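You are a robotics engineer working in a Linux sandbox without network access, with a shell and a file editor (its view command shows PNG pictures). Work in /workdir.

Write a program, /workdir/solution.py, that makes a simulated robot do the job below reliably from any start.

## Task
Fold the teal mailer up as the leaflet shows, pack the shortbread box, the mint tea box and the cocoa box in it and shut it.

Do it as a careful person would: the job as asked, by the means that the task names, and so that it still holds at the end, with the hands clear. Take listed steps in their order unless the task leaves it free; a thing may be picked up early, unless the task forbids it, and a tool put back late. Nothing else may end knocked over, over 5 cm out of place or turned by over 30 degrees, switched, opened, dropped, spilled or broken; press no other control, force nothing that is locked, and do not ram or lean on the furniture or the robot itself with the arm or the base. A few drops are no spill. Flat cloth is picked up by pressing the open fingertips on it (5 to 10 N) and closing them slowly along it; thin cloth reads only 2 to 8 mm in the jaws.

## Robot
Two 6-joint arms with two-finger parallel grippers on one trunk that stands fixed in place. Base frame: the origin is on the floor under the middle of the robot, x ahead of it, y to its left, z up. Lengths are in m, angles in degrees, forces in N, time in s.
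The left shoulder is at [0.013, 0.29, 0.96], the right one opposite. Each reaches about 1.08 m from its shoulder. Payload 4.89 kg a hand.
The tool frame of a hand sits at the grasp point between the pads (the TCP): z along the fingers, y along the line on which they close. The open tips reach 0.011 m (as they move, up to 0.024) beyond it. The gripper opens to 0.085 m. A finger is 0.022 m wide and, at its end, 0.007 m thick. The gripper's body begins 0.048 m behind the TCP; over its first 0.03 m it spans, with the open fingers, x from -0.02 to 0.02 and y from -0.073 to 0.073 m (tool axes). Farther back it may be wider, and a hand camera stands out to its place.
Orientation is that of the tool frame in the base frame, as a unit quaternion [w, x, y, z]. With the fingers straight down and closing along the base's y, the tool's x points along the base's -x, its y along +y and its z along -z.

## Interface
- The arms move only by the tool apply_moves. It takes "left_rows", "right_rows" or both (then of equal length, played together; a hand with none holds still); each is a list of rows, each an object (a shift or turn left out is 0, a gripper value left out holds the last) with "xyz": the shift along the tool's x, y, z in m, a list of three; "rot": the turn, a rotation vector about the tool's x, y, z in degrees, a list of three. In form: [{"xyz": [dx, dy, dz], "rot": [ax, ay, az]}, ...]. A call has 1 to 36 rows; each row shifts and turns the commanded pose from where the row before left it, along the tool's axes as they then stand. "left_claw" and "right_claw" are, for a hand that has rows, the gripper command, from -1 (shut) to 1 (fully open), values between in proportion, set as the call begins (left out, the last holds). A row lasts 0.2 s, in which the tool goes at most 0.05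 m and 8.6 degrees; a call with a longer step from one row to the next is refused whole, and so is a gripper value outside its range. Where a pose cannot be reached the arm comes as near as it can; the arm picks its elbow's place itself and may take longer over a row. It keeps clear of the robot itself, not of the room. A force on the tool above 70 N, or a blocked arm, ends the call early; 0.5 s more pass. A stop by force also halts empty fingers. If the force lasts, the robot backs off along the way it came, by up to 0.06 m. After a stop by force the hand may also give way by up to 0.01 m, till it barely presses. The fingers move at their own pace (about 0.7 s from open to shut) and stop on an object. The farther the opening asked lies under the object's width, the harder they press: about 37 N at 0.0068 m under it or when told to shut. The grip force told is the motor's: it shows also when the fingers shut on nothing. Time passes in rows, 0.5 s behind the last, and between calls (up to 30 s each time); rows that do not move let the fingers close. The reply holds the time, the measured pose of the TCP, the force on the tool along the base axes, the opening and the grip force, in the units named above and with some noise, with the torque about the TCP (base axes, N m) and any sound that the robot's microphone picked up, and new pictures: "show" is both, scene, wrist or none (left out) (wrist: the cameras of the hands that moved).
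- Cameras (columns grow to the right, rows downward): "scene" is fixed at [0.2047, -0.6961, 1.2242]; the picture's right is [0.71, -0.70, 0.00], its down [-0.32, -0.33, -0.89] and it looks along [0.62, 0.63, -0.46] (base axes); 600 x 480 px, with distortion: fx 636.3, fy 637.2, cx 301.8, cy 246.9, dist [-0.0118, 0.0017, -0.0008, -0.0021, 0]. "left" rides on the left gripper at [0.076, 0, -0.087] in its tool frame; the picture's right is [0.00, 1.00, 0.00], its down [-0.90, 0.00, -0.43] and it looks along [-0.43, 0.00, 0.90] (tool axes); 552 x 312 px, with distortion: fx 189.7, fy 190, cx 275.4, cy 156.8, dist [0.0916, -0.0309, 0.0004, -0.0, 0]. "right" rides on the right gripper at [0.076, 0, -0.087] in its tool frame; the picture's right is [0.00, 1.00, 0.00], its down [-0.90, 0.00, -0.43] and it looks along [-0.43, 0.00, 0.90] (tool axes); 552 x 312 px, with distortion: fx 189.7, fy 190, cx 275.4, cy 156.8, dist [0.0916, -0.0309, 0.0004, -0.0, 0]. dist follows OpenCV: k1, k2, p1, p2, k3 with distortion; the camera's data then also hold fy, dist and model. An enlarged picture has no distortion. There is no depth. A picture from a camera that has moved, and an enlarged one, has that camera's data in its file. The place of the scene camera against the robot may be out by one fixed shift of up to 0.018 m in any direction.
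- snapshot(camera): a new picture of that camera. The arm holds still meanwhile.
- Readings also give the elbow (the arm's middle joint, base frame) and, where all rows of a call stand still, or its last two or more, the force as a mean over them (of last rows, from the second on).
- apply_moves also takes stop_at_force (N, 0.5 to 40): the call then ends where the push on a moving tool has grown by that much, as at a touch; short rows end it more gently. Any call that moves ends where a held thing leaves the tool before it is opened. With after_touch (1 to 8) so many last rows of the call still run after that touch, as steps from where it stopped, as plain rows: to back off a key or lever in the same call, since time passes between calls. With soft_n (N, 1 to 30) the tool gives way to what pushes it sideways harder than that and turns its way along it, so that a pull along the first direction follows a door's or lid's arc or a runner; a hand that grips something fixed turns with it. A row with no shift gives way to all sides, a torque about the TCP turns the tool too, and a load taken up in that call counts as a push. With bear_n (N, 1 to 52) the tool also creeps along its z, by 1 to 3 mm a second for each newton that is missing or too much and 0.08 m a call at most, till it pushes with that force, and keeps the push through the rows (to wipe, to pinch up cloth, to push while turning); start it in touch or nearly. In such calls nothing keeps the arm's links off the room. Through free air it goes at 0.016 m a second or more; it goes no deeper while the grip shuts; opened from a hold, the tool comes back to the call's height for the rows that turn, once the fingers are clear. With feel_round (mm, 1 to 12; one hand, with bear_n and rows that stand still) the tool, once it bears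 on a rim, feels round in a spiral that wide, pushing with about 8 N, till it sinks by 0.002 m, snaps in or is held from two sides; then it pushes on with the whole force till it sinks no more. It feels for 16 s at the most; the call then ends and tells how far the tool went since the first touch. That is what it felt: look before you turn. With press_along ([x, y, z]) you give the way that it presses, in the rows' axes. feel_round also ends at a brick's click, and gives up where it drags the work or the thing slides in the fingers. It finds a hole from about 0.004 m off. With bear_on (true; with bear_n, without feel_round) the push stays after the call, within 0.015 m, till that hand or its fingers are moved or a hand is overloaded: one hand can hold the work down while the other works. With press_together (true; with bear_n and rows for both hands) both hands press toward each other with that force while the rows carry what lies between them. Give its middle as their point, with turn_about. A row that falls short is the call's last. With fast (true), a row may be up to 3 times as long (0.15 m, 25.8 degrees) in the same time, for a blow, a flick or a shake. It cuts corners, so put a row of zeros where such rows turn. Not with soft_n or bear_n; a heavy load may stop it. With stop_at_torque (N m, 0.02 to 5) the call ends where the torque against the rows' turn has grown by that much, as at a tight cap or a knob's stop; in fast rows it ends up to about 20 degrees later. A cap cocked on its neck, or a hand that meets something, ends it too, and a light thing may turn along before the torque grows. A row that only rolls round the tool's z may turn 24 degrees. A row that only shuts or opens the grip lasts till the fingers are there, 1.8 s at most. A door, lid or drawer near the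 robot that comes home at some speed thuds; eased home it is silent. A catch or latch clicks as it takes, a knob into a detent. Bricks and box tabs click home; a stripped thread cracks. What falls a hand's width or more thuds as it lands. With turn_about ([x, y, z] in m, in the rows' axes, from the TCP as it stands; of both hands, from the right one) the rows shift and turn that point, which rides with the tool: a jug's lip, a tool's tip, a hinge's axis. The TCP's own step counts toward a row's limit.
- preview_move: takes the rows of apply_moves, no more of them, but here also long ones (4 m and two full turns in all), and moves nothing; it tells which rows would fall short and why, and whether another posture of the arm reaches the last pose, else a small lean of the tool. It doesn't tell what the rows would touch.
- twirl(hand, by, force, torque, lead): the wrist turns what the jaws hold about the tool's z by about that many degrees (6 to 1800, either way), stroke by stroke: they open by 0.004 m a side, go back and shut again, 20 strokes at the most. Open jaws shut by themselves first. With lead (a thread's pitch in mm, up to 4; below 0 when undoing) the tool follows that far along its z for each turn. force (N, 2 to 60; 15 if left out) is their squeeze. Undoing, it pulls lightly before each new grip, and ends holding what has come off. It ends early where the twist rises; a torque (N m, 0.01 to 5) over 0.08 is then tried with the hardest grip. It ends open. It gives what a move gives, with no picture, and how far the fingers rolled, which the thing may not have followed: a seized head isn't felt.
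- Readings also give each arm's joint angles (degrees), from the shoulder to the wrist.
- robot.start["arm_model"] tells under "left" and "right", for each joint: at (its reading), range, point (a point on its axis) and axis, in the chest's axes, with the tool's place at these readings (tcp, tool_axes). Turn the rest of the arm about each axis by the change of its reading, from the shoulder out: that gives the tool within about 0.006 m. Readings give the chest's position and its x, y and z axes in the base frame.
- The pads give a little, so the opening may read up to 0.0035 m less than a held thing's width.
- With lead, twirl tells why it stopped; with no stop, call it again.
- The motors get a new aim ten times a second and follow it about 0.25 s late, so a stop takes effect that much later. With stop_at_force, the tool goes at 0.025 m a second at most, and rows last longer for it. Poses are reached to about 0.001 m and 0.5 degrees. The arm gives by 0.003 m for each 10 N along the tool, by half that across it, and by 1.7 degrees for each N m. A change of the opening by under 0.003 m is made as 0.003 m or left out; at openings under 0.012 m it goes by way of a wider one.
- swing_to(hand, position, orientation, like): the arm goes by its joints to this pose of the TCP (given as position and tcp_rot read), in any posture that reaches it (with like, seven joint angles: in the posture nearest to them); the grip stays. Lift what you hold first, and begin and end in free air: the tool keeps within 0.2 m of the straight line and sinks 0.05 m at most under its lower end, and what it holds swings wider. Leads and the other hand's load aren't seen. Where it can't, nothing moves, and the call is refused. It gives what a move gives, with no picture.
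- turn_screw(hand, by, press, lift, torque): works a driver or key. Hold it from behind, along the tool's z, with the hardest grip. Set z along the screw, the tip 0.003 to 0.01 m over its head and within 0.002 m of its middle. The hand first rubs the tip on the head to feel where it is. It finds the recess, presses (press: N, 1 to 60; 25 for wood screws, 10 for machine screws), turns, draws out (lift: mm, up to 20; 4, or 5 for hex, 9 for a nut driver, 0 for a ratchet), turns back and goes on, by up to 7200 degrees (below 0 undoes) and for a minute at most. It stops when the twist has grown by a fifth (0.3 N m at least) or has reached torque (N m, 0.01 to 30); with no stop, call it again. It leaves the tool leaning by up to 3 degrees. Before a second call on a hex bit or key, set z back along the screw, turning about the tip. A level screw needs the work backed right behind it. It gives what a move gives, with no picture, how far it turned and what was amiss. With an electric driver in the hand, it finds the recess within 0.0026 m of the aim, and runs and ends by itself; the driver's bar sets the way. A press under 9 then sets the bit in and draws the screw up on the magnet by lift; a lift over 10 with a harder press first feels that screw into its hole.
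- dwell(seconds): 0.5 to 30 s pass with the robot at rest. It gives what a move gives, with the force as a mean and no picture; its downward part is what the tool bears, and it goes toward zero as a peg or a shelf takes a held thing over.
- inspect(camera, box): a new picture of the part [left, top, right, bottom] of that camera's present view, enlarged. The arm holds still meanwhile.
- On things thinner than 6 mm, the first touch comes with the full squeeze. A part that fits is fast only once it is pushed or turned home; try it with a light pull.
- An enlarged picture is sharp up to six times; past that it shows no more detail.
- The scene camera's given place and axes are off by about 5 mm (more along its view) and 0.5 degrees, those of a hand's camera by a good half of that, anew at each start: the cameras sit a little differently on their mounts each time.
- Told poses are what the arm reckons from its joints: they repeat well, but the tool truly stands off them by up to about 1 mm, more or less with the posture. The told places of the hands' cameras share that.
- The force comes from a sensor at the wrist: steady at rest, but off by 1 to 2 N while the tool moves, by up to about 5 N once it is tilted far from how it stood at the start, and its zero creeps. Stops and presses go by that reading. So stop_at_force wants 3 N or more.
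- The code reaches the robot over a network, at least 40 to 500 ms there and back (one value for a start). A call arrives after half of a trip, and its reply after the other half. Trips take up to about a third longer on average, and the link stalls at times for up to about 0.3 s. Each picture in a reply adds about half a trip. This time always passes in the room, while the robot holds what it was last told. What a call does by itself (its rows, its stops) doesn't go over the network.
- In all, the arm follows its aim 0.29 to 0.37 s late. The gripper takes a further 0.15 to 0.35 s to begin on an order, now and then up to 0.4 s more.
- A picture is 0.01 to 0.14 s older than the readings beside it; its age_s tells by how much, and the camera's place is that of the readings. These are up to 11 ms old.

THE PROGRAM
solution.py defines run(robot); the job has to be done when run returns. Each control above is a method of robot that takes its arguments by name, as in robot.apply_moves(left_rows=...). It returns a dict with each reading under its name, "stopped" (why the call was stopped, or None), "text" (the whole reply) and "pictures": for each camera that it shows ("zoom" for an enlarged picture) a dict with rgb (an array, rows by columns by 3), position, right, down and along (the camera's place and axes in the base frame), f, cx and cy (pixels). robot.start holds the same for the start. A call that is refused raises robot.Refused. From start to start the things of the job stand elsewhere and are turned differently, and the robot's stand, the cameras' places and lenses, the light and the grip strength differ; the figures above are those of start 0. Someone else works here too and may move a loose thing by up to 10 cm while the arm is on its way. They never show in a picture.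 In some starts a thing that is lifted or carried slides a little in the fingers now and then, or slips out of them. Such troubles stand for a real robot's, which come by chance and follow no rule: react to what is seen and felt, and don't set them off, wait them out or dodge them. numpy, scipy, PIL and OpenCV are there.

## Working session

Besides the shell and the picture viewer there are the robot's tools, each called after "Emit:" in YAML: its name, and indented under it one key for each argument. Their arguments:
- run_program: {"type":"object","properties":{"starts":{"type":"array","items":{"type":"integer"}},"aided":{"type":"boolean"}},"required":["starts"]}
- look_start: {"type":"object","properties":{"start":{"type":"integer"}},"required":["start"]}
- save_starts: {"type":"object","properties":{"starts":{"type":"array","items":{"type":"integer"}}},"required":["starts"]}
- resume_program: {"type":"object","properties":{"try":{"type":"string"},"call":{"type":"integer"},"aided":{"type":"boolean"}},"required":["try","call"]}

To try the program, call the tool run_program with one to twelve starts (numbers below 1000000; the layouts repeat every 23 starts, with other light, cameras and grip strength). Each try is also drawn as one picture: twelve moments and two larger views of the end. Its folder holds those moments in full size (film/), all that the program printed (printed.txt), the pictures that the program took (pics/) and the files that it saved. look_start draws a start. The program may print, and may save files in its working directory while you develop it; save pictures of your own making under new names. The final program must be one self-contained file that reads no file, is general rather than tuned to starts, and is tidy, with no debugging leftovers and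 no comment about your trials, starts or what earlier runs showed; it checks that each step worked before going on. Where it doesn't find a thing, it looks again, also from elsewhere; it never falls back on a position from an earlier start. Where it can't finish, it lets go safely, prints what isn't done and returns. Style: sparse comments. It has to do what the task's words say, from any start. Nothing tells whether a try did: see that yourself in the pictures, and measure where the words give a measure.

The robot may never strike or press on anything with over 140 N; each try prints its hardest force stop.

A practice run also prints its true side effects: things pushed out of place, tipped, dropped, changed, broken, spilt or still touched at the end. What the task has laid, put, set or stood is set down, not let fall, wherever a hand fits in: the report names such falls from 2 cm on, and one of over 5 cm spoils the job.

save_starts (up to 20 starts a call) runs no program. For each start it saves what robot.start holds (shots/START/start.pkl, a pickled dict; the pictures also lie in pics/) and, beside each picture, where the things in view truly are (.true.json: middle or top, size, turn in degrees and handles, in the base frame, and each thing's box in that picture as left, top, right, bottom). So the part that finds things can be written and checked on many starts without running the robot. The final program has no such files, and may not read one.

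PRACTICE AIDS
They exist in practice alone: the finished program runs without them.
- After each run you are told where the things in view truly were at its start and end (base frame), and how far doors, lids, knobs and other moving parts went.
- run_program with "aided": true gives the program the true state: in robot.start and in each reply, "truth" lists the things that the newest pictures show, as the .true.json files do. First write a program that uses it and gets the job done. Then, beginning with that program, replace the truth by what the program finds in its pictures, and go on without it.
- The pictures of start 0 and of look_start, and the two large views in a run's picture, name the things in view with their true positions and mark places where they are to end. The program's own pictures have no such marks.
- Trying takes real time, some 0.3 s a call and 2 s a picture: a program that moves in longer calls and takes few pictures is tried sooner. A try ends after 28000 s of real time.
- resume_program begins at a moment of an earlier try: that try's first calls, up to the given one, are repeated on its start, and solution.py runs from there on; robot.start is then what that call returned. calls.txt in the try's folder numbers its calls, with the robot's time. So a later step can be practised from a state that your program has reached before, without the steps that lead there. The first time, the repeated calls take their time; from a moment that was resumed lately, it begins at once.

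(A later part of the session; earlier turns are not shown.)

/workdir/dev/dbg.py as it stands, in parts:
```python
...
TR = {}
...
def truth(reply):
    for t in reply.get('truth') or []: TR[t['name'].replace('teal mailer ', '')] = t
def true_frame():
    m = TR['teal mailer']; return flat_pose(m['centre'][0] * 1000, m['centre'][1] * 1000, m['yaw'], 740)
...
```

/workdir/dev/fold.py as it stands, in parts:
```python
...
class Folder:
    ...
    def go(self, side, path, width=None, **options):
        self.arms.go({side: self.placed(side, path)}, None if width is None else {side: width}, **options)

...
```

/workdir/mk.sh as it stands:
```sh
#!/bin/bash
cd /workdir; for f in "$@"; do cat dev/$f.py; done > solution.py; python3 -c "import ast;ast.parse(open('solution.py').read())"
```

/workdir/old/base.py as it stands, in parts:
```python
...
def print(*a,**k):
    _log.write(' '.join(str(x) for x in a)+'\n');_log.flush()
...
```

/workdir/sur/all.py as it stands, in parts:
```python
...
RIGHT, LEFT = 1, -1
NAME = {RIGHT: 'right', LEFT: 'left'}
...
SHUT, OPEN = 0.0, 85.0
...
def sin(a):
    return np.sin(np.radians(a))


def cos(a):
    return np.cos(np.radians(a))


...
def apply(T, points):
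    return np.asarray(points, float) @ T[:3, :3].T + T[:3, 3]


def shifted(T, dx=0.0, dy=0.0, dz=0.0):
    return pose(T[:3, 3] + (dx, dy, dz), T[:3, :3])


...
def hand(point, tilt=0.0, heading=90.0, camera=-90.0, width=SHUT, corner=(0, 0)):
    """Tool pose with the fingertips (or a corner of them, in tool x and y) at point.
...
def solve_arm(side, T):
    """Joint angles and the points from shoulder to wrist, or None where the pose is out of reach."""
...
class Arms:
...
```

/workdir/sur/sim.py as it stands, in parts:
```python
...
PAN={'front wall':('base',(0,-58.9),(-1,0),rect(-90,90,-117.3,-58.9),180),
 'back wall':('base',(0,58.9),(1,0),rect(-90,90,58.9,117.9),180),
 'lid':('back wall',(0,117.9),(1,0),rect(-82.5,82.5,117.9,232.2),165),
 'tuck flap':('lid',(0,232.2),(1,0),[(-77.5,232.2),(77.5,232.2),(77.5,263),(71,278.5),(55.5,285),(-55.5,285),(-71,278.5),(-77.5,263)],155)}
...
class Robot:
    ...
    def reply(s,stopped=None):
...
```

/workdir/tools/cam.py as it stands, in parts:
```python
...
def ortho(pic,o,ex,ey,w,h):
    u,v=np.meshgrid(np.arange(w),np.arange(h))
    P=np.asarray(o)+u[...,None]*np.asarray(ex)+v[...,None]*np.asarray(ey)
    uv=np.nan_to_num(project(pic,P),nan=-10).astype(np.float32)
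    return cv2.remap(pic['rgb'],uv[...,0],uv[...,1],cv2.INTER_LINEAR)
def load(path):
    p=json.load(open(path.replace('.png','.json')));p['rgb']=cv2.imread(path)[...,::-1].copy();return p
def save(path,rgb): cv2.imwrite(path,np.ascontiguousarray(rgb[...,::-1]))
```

View /workdir/runs/026_start19/film.png

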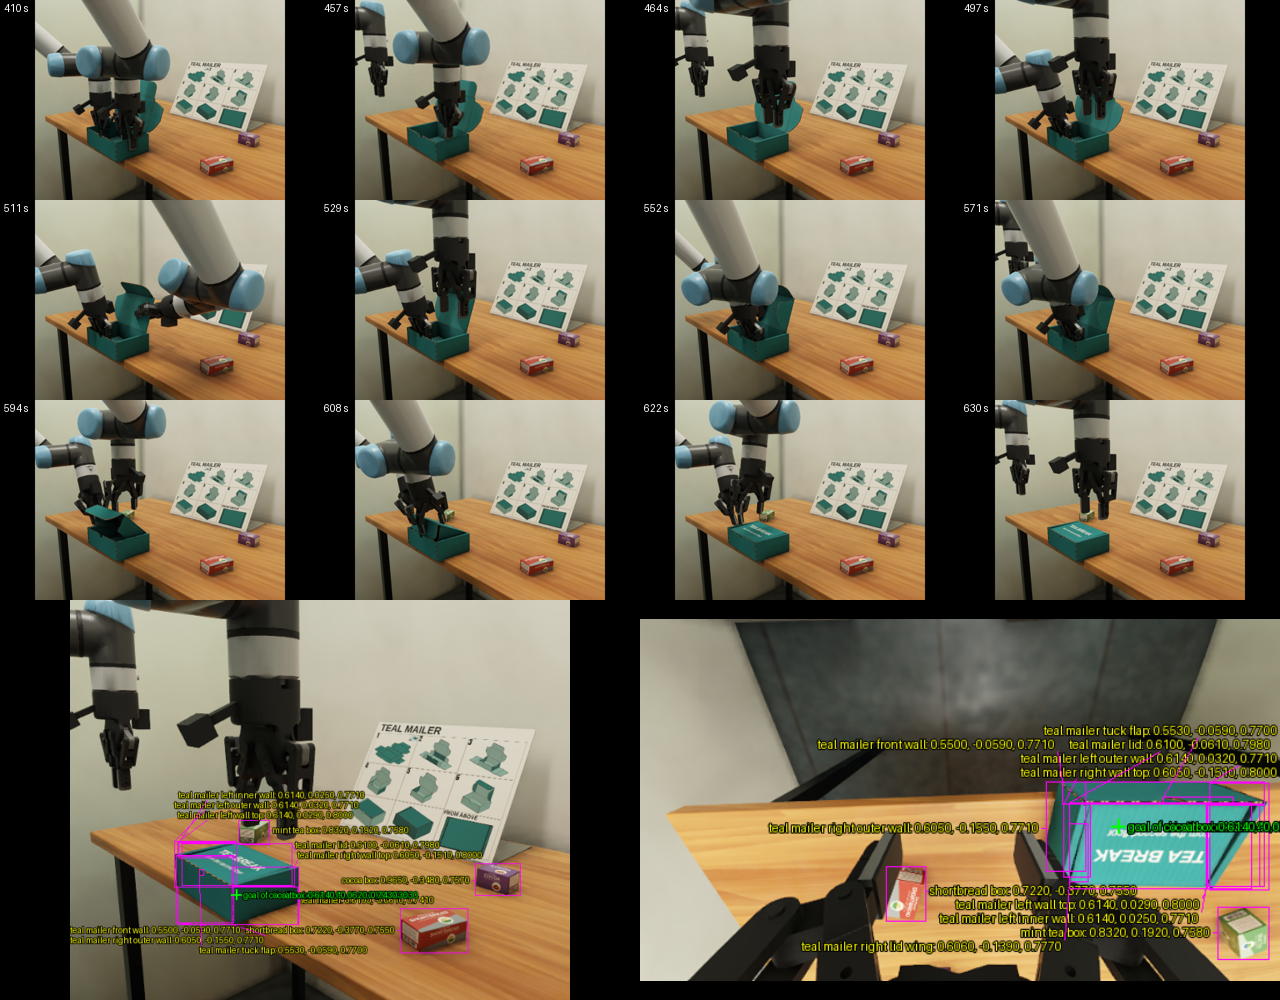

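```bash
cd /workdir; cat tools/cam.py; ls tools; python3 - <<'E'
import json
d=json.load(open('shots/0/pics/000_scene.true.json'))
print(type(d)); 
for t in (d if isinstance(d,list) else d.get('things',d)): print(t)
E
```

```text
import numpy as np, cv2, json, pickle
def project(pic,P):
    d=np.asarray(P,float)-np.asarray(pic['position'])
    z=d@np.asarray(pic['along']);zz=np.where(z>1e-3,z,np.nan)
    x=d@np.asarray(pic['right'])/zz;y=d@np.asarray(pic['down'])/zz
    if pic.get('dist') is not None:
        k1,k2,p1,p2,k3=pic['dist'];r2=x*x+y*y
        bad=r2>3.2
        s=1+k1*r2+k2*r2*r2+k3*r2**3
        x,y=x*s+2*p1*x*y+p2*(r2+2*x*x),y*s+p1*(r2+2*y*y)+2*p2*x*y
        x=np.where(bad,np.nan,x)
    return np.stack([pic['f']*x+pic['cx'],pic.get('fy',pic['f'])*y+pic['cy']],-1)
def ortho(pic,o,ex,ey,w,h):
    u,v=np.meshgrid(np.arange(w),np.arange(h))
    P=np.asarray(o)+u[...,None]*np.asarray(ex)+v[...,None]*np.asarray(ey)
    uv=np.nan_to_num(project(pic,P),nan=-10).astype(np.float32)
    return cv2.remap(pic['rgb'],uv[...,0],uv[...,1],cv2.INTER_LINEAR)
def load(path):
    p=json.load(open(path.replace('.png','.json')));p['rgb']=cv2.imread(path)[...,::-1].copy();return p
def save(path,rgb): cv2.imwrite(path,np.ascontiguousarray(rgb[...,::-1]))
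cam.py
geo.py
<class 'dict'>
{'name': 'teal mailer', 'centre': [0.752, -0.072, 0.741], 'size': [0.186, 0.118, 0.003], 'yaw': -58.0, 'tilt': 0, 'foot_top_z': [0.74, 0.743], 'box': [203, 258, 343, 313]}
{'name': 'shortbread box', 'centre': [0.738, -0.439, 0.755], 'size': [0.08, 0.045, 0.03], 'yaw': -154.0, 'tilt': 0, 'foot_top_z': [0.74, 0.77], 'box': [457, 361, 509, 434]}
{'name': 'teal mailer inside', 'top': [0.755, -0.07, 0.743], 'size': [0.142, 0.091], 'yaw': -58.0}
{'name': 'mint tea box', 'centre': [0.925, 0.242, 0.758], 'size': [0.075, 0.045, 0.036], 'yaw': 56.0, 'tilt': 0, 'foot_top_z': [0.74, 0.776], 'box': [221, 172, 248, 204]}
{'name': 'cocoa box', 'centre': [0.814, -0.339, 0.757], 'size': [0.06, 0.042, 0.034], 'yaw': -134.0, 'tilt': 0, 'foot_top_z': [0.74, 0.774], 'box': [428, 308, 472, 355]}
{'name': 'teal mailer left inner wall', 'centre': [0.652, 0.088, 0.741], 'handles': [[0.64, 0.106, 0.741]], 'moves': 'turns', 'axis': [0.85, 0.53, 0.0], 'pivot': [0.667, 0.063, 0.741], 'now': 0.0, 'shut_open': [90.0, 0.0], 'box': [128, 251, 191, 290]}
{'name': 'teal mailer left wall top', 'centre': [0.669, 0.06, 0.741], 'moves': 'turns', 'axis': [0.85, 0.53, 0.0], 'pivot': [0.671, 0.057, 0.741], 'now': 0.0, 'shut_open': [90.0, 0.0], 'box': [162, 254, 194, 290]}
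{'name': 'teal mailer left front ear', 'centre': [0.616, -0.02, 0.741], 'handles': [[0.608, 0.0, 0.741]], 'moves': 'turns', 'axis': [0.85, 0.53, 0.0], 'pivot': [0.628, -0.043, 0.741], 'now': -0.0, 'shut_open': [90.0, 0.0], 'box': [158, 292, 204, 318]}
{'name': 'teal mailer left outer wall', 'centre': [0.686, 0.033, 0.741], 'moves': 'turns', 'axis': [0.85, 0.53, 0.0], 'pivot': [0.702, 0.007, 0.741], 'now': -0.0, 'shut_open': [90.0, 0.0], 'box': [164, 254, 229, 297]}
{'name': 'teal mailer left back ear', 'centre': [0.764, 0.073, 0.741], 'handles': [[0.749, 0.089, 0.741]], 'moves': 'turns', 'axis': [0.85, 0.53, 0.0], 'pivot': [0.779, 0.052, 0.741], 'now': 0.0, 'shut_open': [90.0, 0.0], 'box': [202, 241, 243, 258]}
{'name': 'teal mailer right front ear', 'centre': [0.739, -0.216, 0.741], 'handles': [[0.754, -0.232, 0.741]], 'moves': 'turns', 'axis': [-0.85, -0.53, 0.0], 'pivot': [0.724, -0.195, 0.741], 'now': -0.0, 'shut_open': [90.0, 0.0], 'box': [316, 313, 363, 338]}
{'name': 'teal mailer front wall', 'centre': [0.677, -0.119, 0.741], 'moves': 'turns', 'axis': [-0.53, 0.85, 0.0], 'pivot': [0.702, -0.103, 0.741], 'now': 0.0, 'shut_open': [90.0, 0.0], 'box': [189, 295, 326, 337]}
{'name': 'teal mailer left lid wing', 'centre': [0.846, 0.11, 0.741], 'handles': [[0.846, 0.134, 0.741]], 'moves': 'turns', 'axis': [0.85, 0.53, 0.0], 'pivot': [0.855, 0.09, 0.741], 'now': 0.0, 'shut_open': [90.0, 0.0], 'box': [230, 217, 265, 243]}
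{'name': 'teal mailer back wall', 'centre': [0.827, -0.025, 0.741], 'moves': 'turns', 'axis': [0.53, -0.85, 0.0], 'pivot': [0.802, -0.04, 0.741], 'now': -0.0, 'shut_open': [90.0, 0.0], 'box': [232, 242, 348, 271]}
{'name': 'teal mailer right outer wall', 'centre': [0.817, -0.176, 0.741], 'moves': 'turns', 'axis': [-0.85, -0.53, 0.0], 'pivot': [0.801, -0.151, 0.741], 'now': -0.0, 'shut_open': [90.0, 0.0], 'box': [328, 271, 382, 319]}
{'name': 'teal mailer right wall top', 'centre': [0.834, -0.204, 0.741], 'moves': 'turns', 'axis': [-0.85, -0.53, 0.0], 'pivot': [0.832, -0.201, 0.741], 'now': 0.0, 'shut_open': [90.0, 0.0], 'box': [369, 276, 385, 318]}
```

```bash
cd /workdir; cat tools/geo.py | head -30; cat > tools/lay.py <<'E'
import json,glob,numpy as np,pickle
def truths(s):
    T={}
    for f in glob.glob(f'/workdir/shots/{s}/pics/*.true.json'):
        d=json.load(open(f))
        for t in (d if isinstance(d,list) else d.get('things',d)): T[t['name']]=t
    return T
def start(s): return pickle.load(open(f'/workdir/shots/{s}/start.pkl','rb'))
E
python3 - <<'E'
import sys;sys.path[:0]=['tools','sur']
import numpy as np,cv2,cam,lay
from sim import PAN
I=[]
for s in range(20):
    S=lay.start(s);T=lay.truths(s);k=0.004
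    w,h=320,200
    o=(1.28,0.58,0.74);ex=(0,-k,0);ey=(-k,0,0)
    im=cam.ortho(S['pictures']['scene'],o,ex,ey,w,h)
    for c in('left','right'):
        p=S['pictures'][c];a=cam.ortho(p,o,ex,ey,w,h);m=(a.sum(2)>120)&(im.sum(2)==0);im[m]=a[m]
    im=(im*.8).astype(np.uint8)
    px=lambda P:np.round(np.stack([(o[1]-P[:,1])/k,(o[0]-P[:,0])/k],1)*16).astype(np.int32)
    def put(t,P,col):
        a=np.radians(t['yaw']);R=np.array([[np.cos(a),-np.sin(a)],[np.sin(a),np.cos(a)]]);cv2.polylines(im,[px(np.array(P)@R.T+t['centre'][:2])],True,col,1,cv2.LINE_AA,4)
    for n,p in PAN.items(): put(T['teal mailer'],np.array(p[3])/1e3,(0,255,255))
    for n,col in(('shortbread box',(255,0,0)),('mint tea box',(0,255,0)),('cocoa box',(255,0,255))):
        if n in T: z=np.array(T[n]['size'][:2])/2;put(T[n],z*[[1,1],[1,-1],[-1,-1],[-1,1]],col)
    cv2.putText(im,f"{s} {T['teal mailer']['yaw']:.0f}",(3,14),0,.5,(255,255,255));I.append(im)
    print(s,*[f"{n[:5]} {np.array(T[n]['centre'][:2])*1000} {T[n]['yaw']:.0f}" for n in('teal mailer','shortbread box','mint tea box','cocoa box') if n in T],np.round(S['pictures']['scene']['position'],2),[n for n in T if 'mailer' not in n and 'box' not in n])
cam.save('v/m.png',np.vstack([np.hstack(I[i:i+4]) for i in range(0,20,4)]))
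E
```

```text
import json,pickle,numpy as np,collections
D=collections.defaultdict(lambda:collections.defaultdict(list))
for s in range(20):
    T={}
    for c in ['scene','left','right']:
        for t in json.load(open(f'shots/{s}/pics/000_{c}.true.json'))['things']: T[t['name']]=t
    m=T['teal mailer'];a=np.radians(m['yaw']);R=np.array([[np.cos(a),np.sin(a),0],[-np.sin(a),np.cos(a),0],[0,0,1]]);c=np.array(m['centre'])
    for n,t in T.items():
        if 'moves' in t:
            D[n]['c'].append(R@(np.array(t['centre'])-c));D[n]['p'].append(R@(np.array(t['pivot'])-c));D[n]['a'].append(R@np.array(t['axis']))
            if 'handles' in t: D[n]['h'].append(R@(np.array(t['handles'][0])-c))
np.set_printoptions(precision=1,suppress=True)
for n in sorted(D): print(n,len(D[n]['c']),{k:(np.mean(v,0)*(1000 if k!='a' else 1)) for k,v in D[n].items()})
0 teal  [752. -72.] -58 short [ 738. -439.] -154 mint  [925. 242.] 56 cocoa [ 814. -339.] -134 [ 0.2  -0.7   1.22] []
1 teal  [ 755. -148.] -29 short [ 874. -361.] 68 mint  [690. 200.] 140 cocoa [1007. -381.] 23 [0.62 0.47 1.55] []
2 teal  [ 763. -119.] -63 short [ 813. -490.] -58 mint  [931. 173.] 128 cocoa [ 816. -381.] 5 [ 0.28 -0.8   1.14] []
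3 teal  [763. -88.] -95 short [ 899. -443.] -106 mint  [939. 235.] 176 cocoa [1045. -369.] 88 [ 0.61 -0.89  1.2 ] []
4 teal  [ 864. -104.] 127 short [ 666. -470.] 80 mint  [907. 116.] -88 cocoa [ 867. -406.] 103 [ 0.17 -0.82  1.13] []
5 teal  [ 777. -161.] -2 short [ 935. -372.] -171 mint  [880. 201.] 144 cocoa [ 797. -382.] -166 [ 0.3  -0.75  1.25] []
6 teal  [ 728. -143.] -71 short [ 920. -362.] 163 mint  [911. 204.] -107 cocoa [ 755. -406.] -32 [0.24 0.48 1.22] []
7 teal  [700. -32.] -81 short [ 877. -239.] 35 mint  [773. 308.] 13 cocoa [ 953. -346.] -113 [ 0.29 -0.72  1.2 ] []
8 teal  [ 766. -250.] -62 short [ 749. -477.] 170 mint  [839. 257.] -38 cocoa [ 983. -348.] 75 [ 0.42 -0.91  1.16] []
9 teal  [ 735. -183.] 107 short [ 722. -429.] 161 mint  [846.  77.] -36 cocoa [ 951. -381.] 152 [ 0.54 -0.89  1.24] []
10 teal  [749. -34.] -104 short [ 964. -442.] -15 mint  [855. 222.] 72 cocoa [ 816. -327.] 82 [0.15 0.51 1.09] []
11 teal  [775. -30.] -140 short [ 801. -342.] -152 mint  [839. 232.] -80 cocoa [ 934. -412.] -135 [ 0.61 -0.86  1.24] []
12 teal  [ 750. -165.] -2 short [ 824. -378.] -123 mint  [946.  99.] 71 cocoa [1006. -364.] -66 [ 0.29 -0.79  1.08] []
13 teal  [840. -57.] 89 short [ 925. -351.] 73 mint  [1001.  193.] -64 cocoa [ 665. -282.] -165 [ 0.2  -0.7   1.13] []
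14 teal  [ 683. -176.] -113 short [ 720. -406.] 42 mint  [960. 175.] -144 cocoa [ 860. -431.] -46 [ 0.36 -0.89  1.12] []
15 teal  [ 678. -146.] -78 short [ 931. -444.] -47 mint  [925. 164.] -79 cocoa [ 924. -301.] 23 [ 0.25 -0.86  1.07] []
16 teal  [ 746. -184.] 36 short [ 782. -440.] 122 mint  [914. 120.] -88 cocoa [ 968. -314.] 21 [ 0.54 -0.89  1.25] []
17 teal  [800.  -4.] 146 short [ 927. -258.] 99 mint  [896. 199.] 1 cocoa [ 798. -326.] -37 [ 0.25 -0.7   1.06] []
18 teal  [736. -63.] -65 short [1002. -323.] 83 mint  [978. 244.] -76 cocoa [ 828. -350.] 100 [ 0.37 -0.8   1.06] []
19 teal  [ 722. -105.] -92 short [ 722. -377.] -18 mint  [832. 192.] 29 cocoa [ 965. -348.] -90 [ 0.2  -0.71  1.05] []
```

View /workdir/v/m.png

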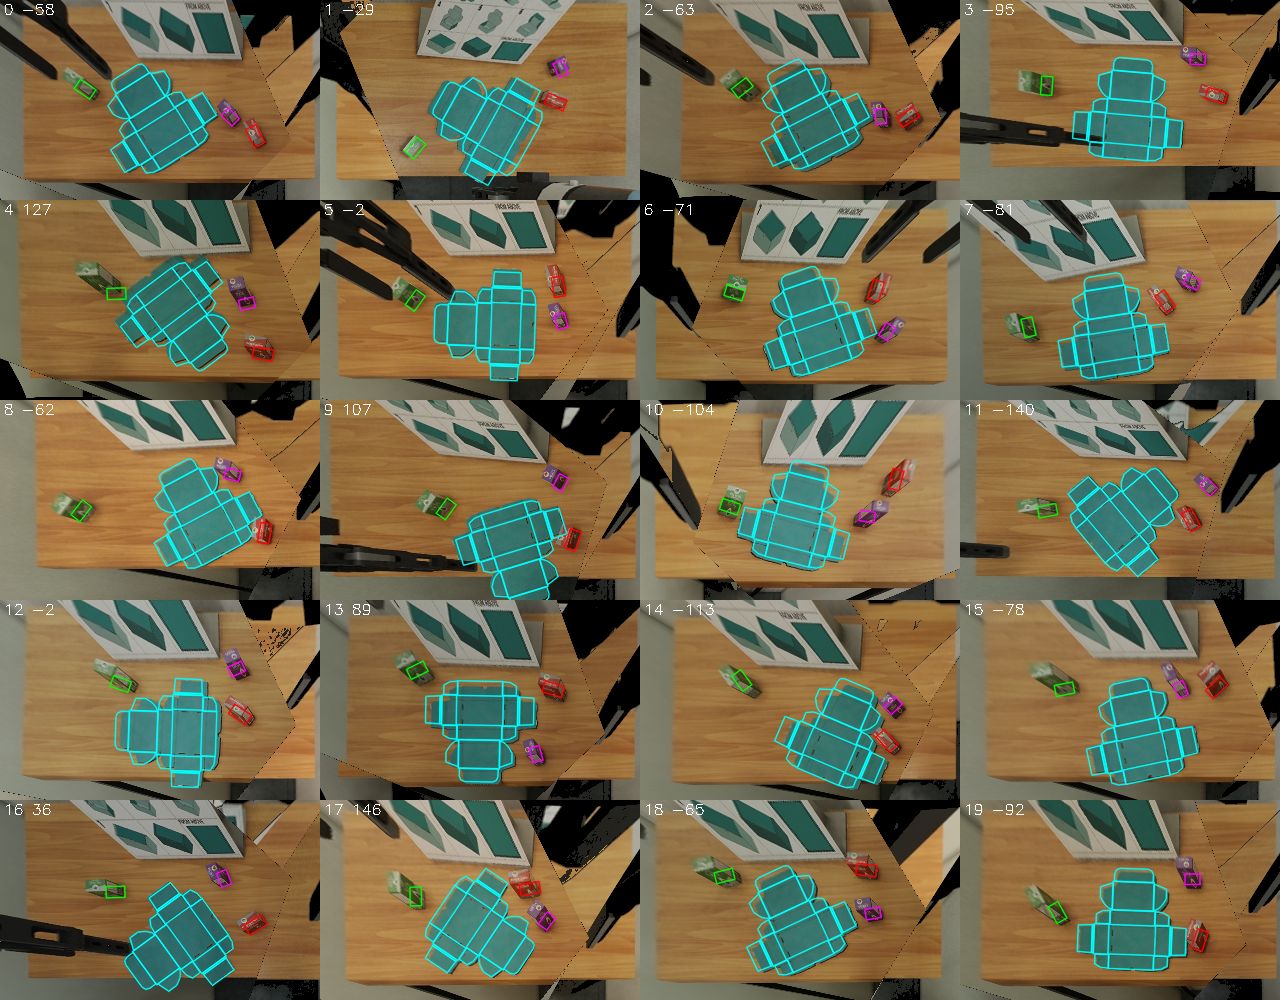

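```bash
cd /workdir; cat >> dev/dbg.py <<'E'

SHOTS = []
def keep(tag, reply):
    truth(reply)
    for name, p in reply['pictures'].items():
        SHOTS.append(dict(tag=tag, name=name, pic=p, reply={k: v for k, v in reply.items() if k not in ('pictures', 'arm_model')}, truth={k: dict(v) for k, v in TR.items()}))
    pickle.dump(SHOTS, open('shots.pkl', 'wb'))
E
cat > dev/t3.py <<'E'
def run(robot):
    a = Arms(robot); truth(robot.start)
    def snap(tag, sides=(RIGHT, LEFT)):
        for s in sides: keep(tag, robot.snapshot(camera=NAME[s]))
    a.go({s: [hand((610, -50 - 240 * s, 1060), 12, 0, camera=180)] for s in NAME}, {RIGHT: SHUT, LEFT: OPEN}); snap('over')
    c = apply(true_frame(), (0, 50, 0)); c[0] = min(c[0], 800)
    a.go({s: [hand(c + (-20, -170 * s, 200), camera=-90 * s)] for s in NAME}, {RIGHT: SHUT, LEFT: SHUT}); snap('side')
    a.go({s: [hand(c + (20, -150 * s, 170), camera=180)] for s in NAME}); snap('near')
    for n in ('shortbread box', 'cocoa box', 'mint tea box'):
        t = TR[n]; p = np.array(t['centre']) * 1000; s = RIGHT if p[1] < -50 else LEFT
        for tilt in (0, 15, 30, 45):
            T = hand((p[0] + 10 - tilt * 2.2, p[1], 740 + 100), tilt, 0, camera=180, width=OPEN)
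            if solve_arm(s, shifted(T, dx=15)) is not None: break
        a.go({s: [T]}, {s: OPEN}); snap(n, [s])
        a.go({s: [hand((650, -50 - 300 * s, 950), camera=180)]})
E
./mk.sh core fold shut dbg t3
```

```text
(no output)
```

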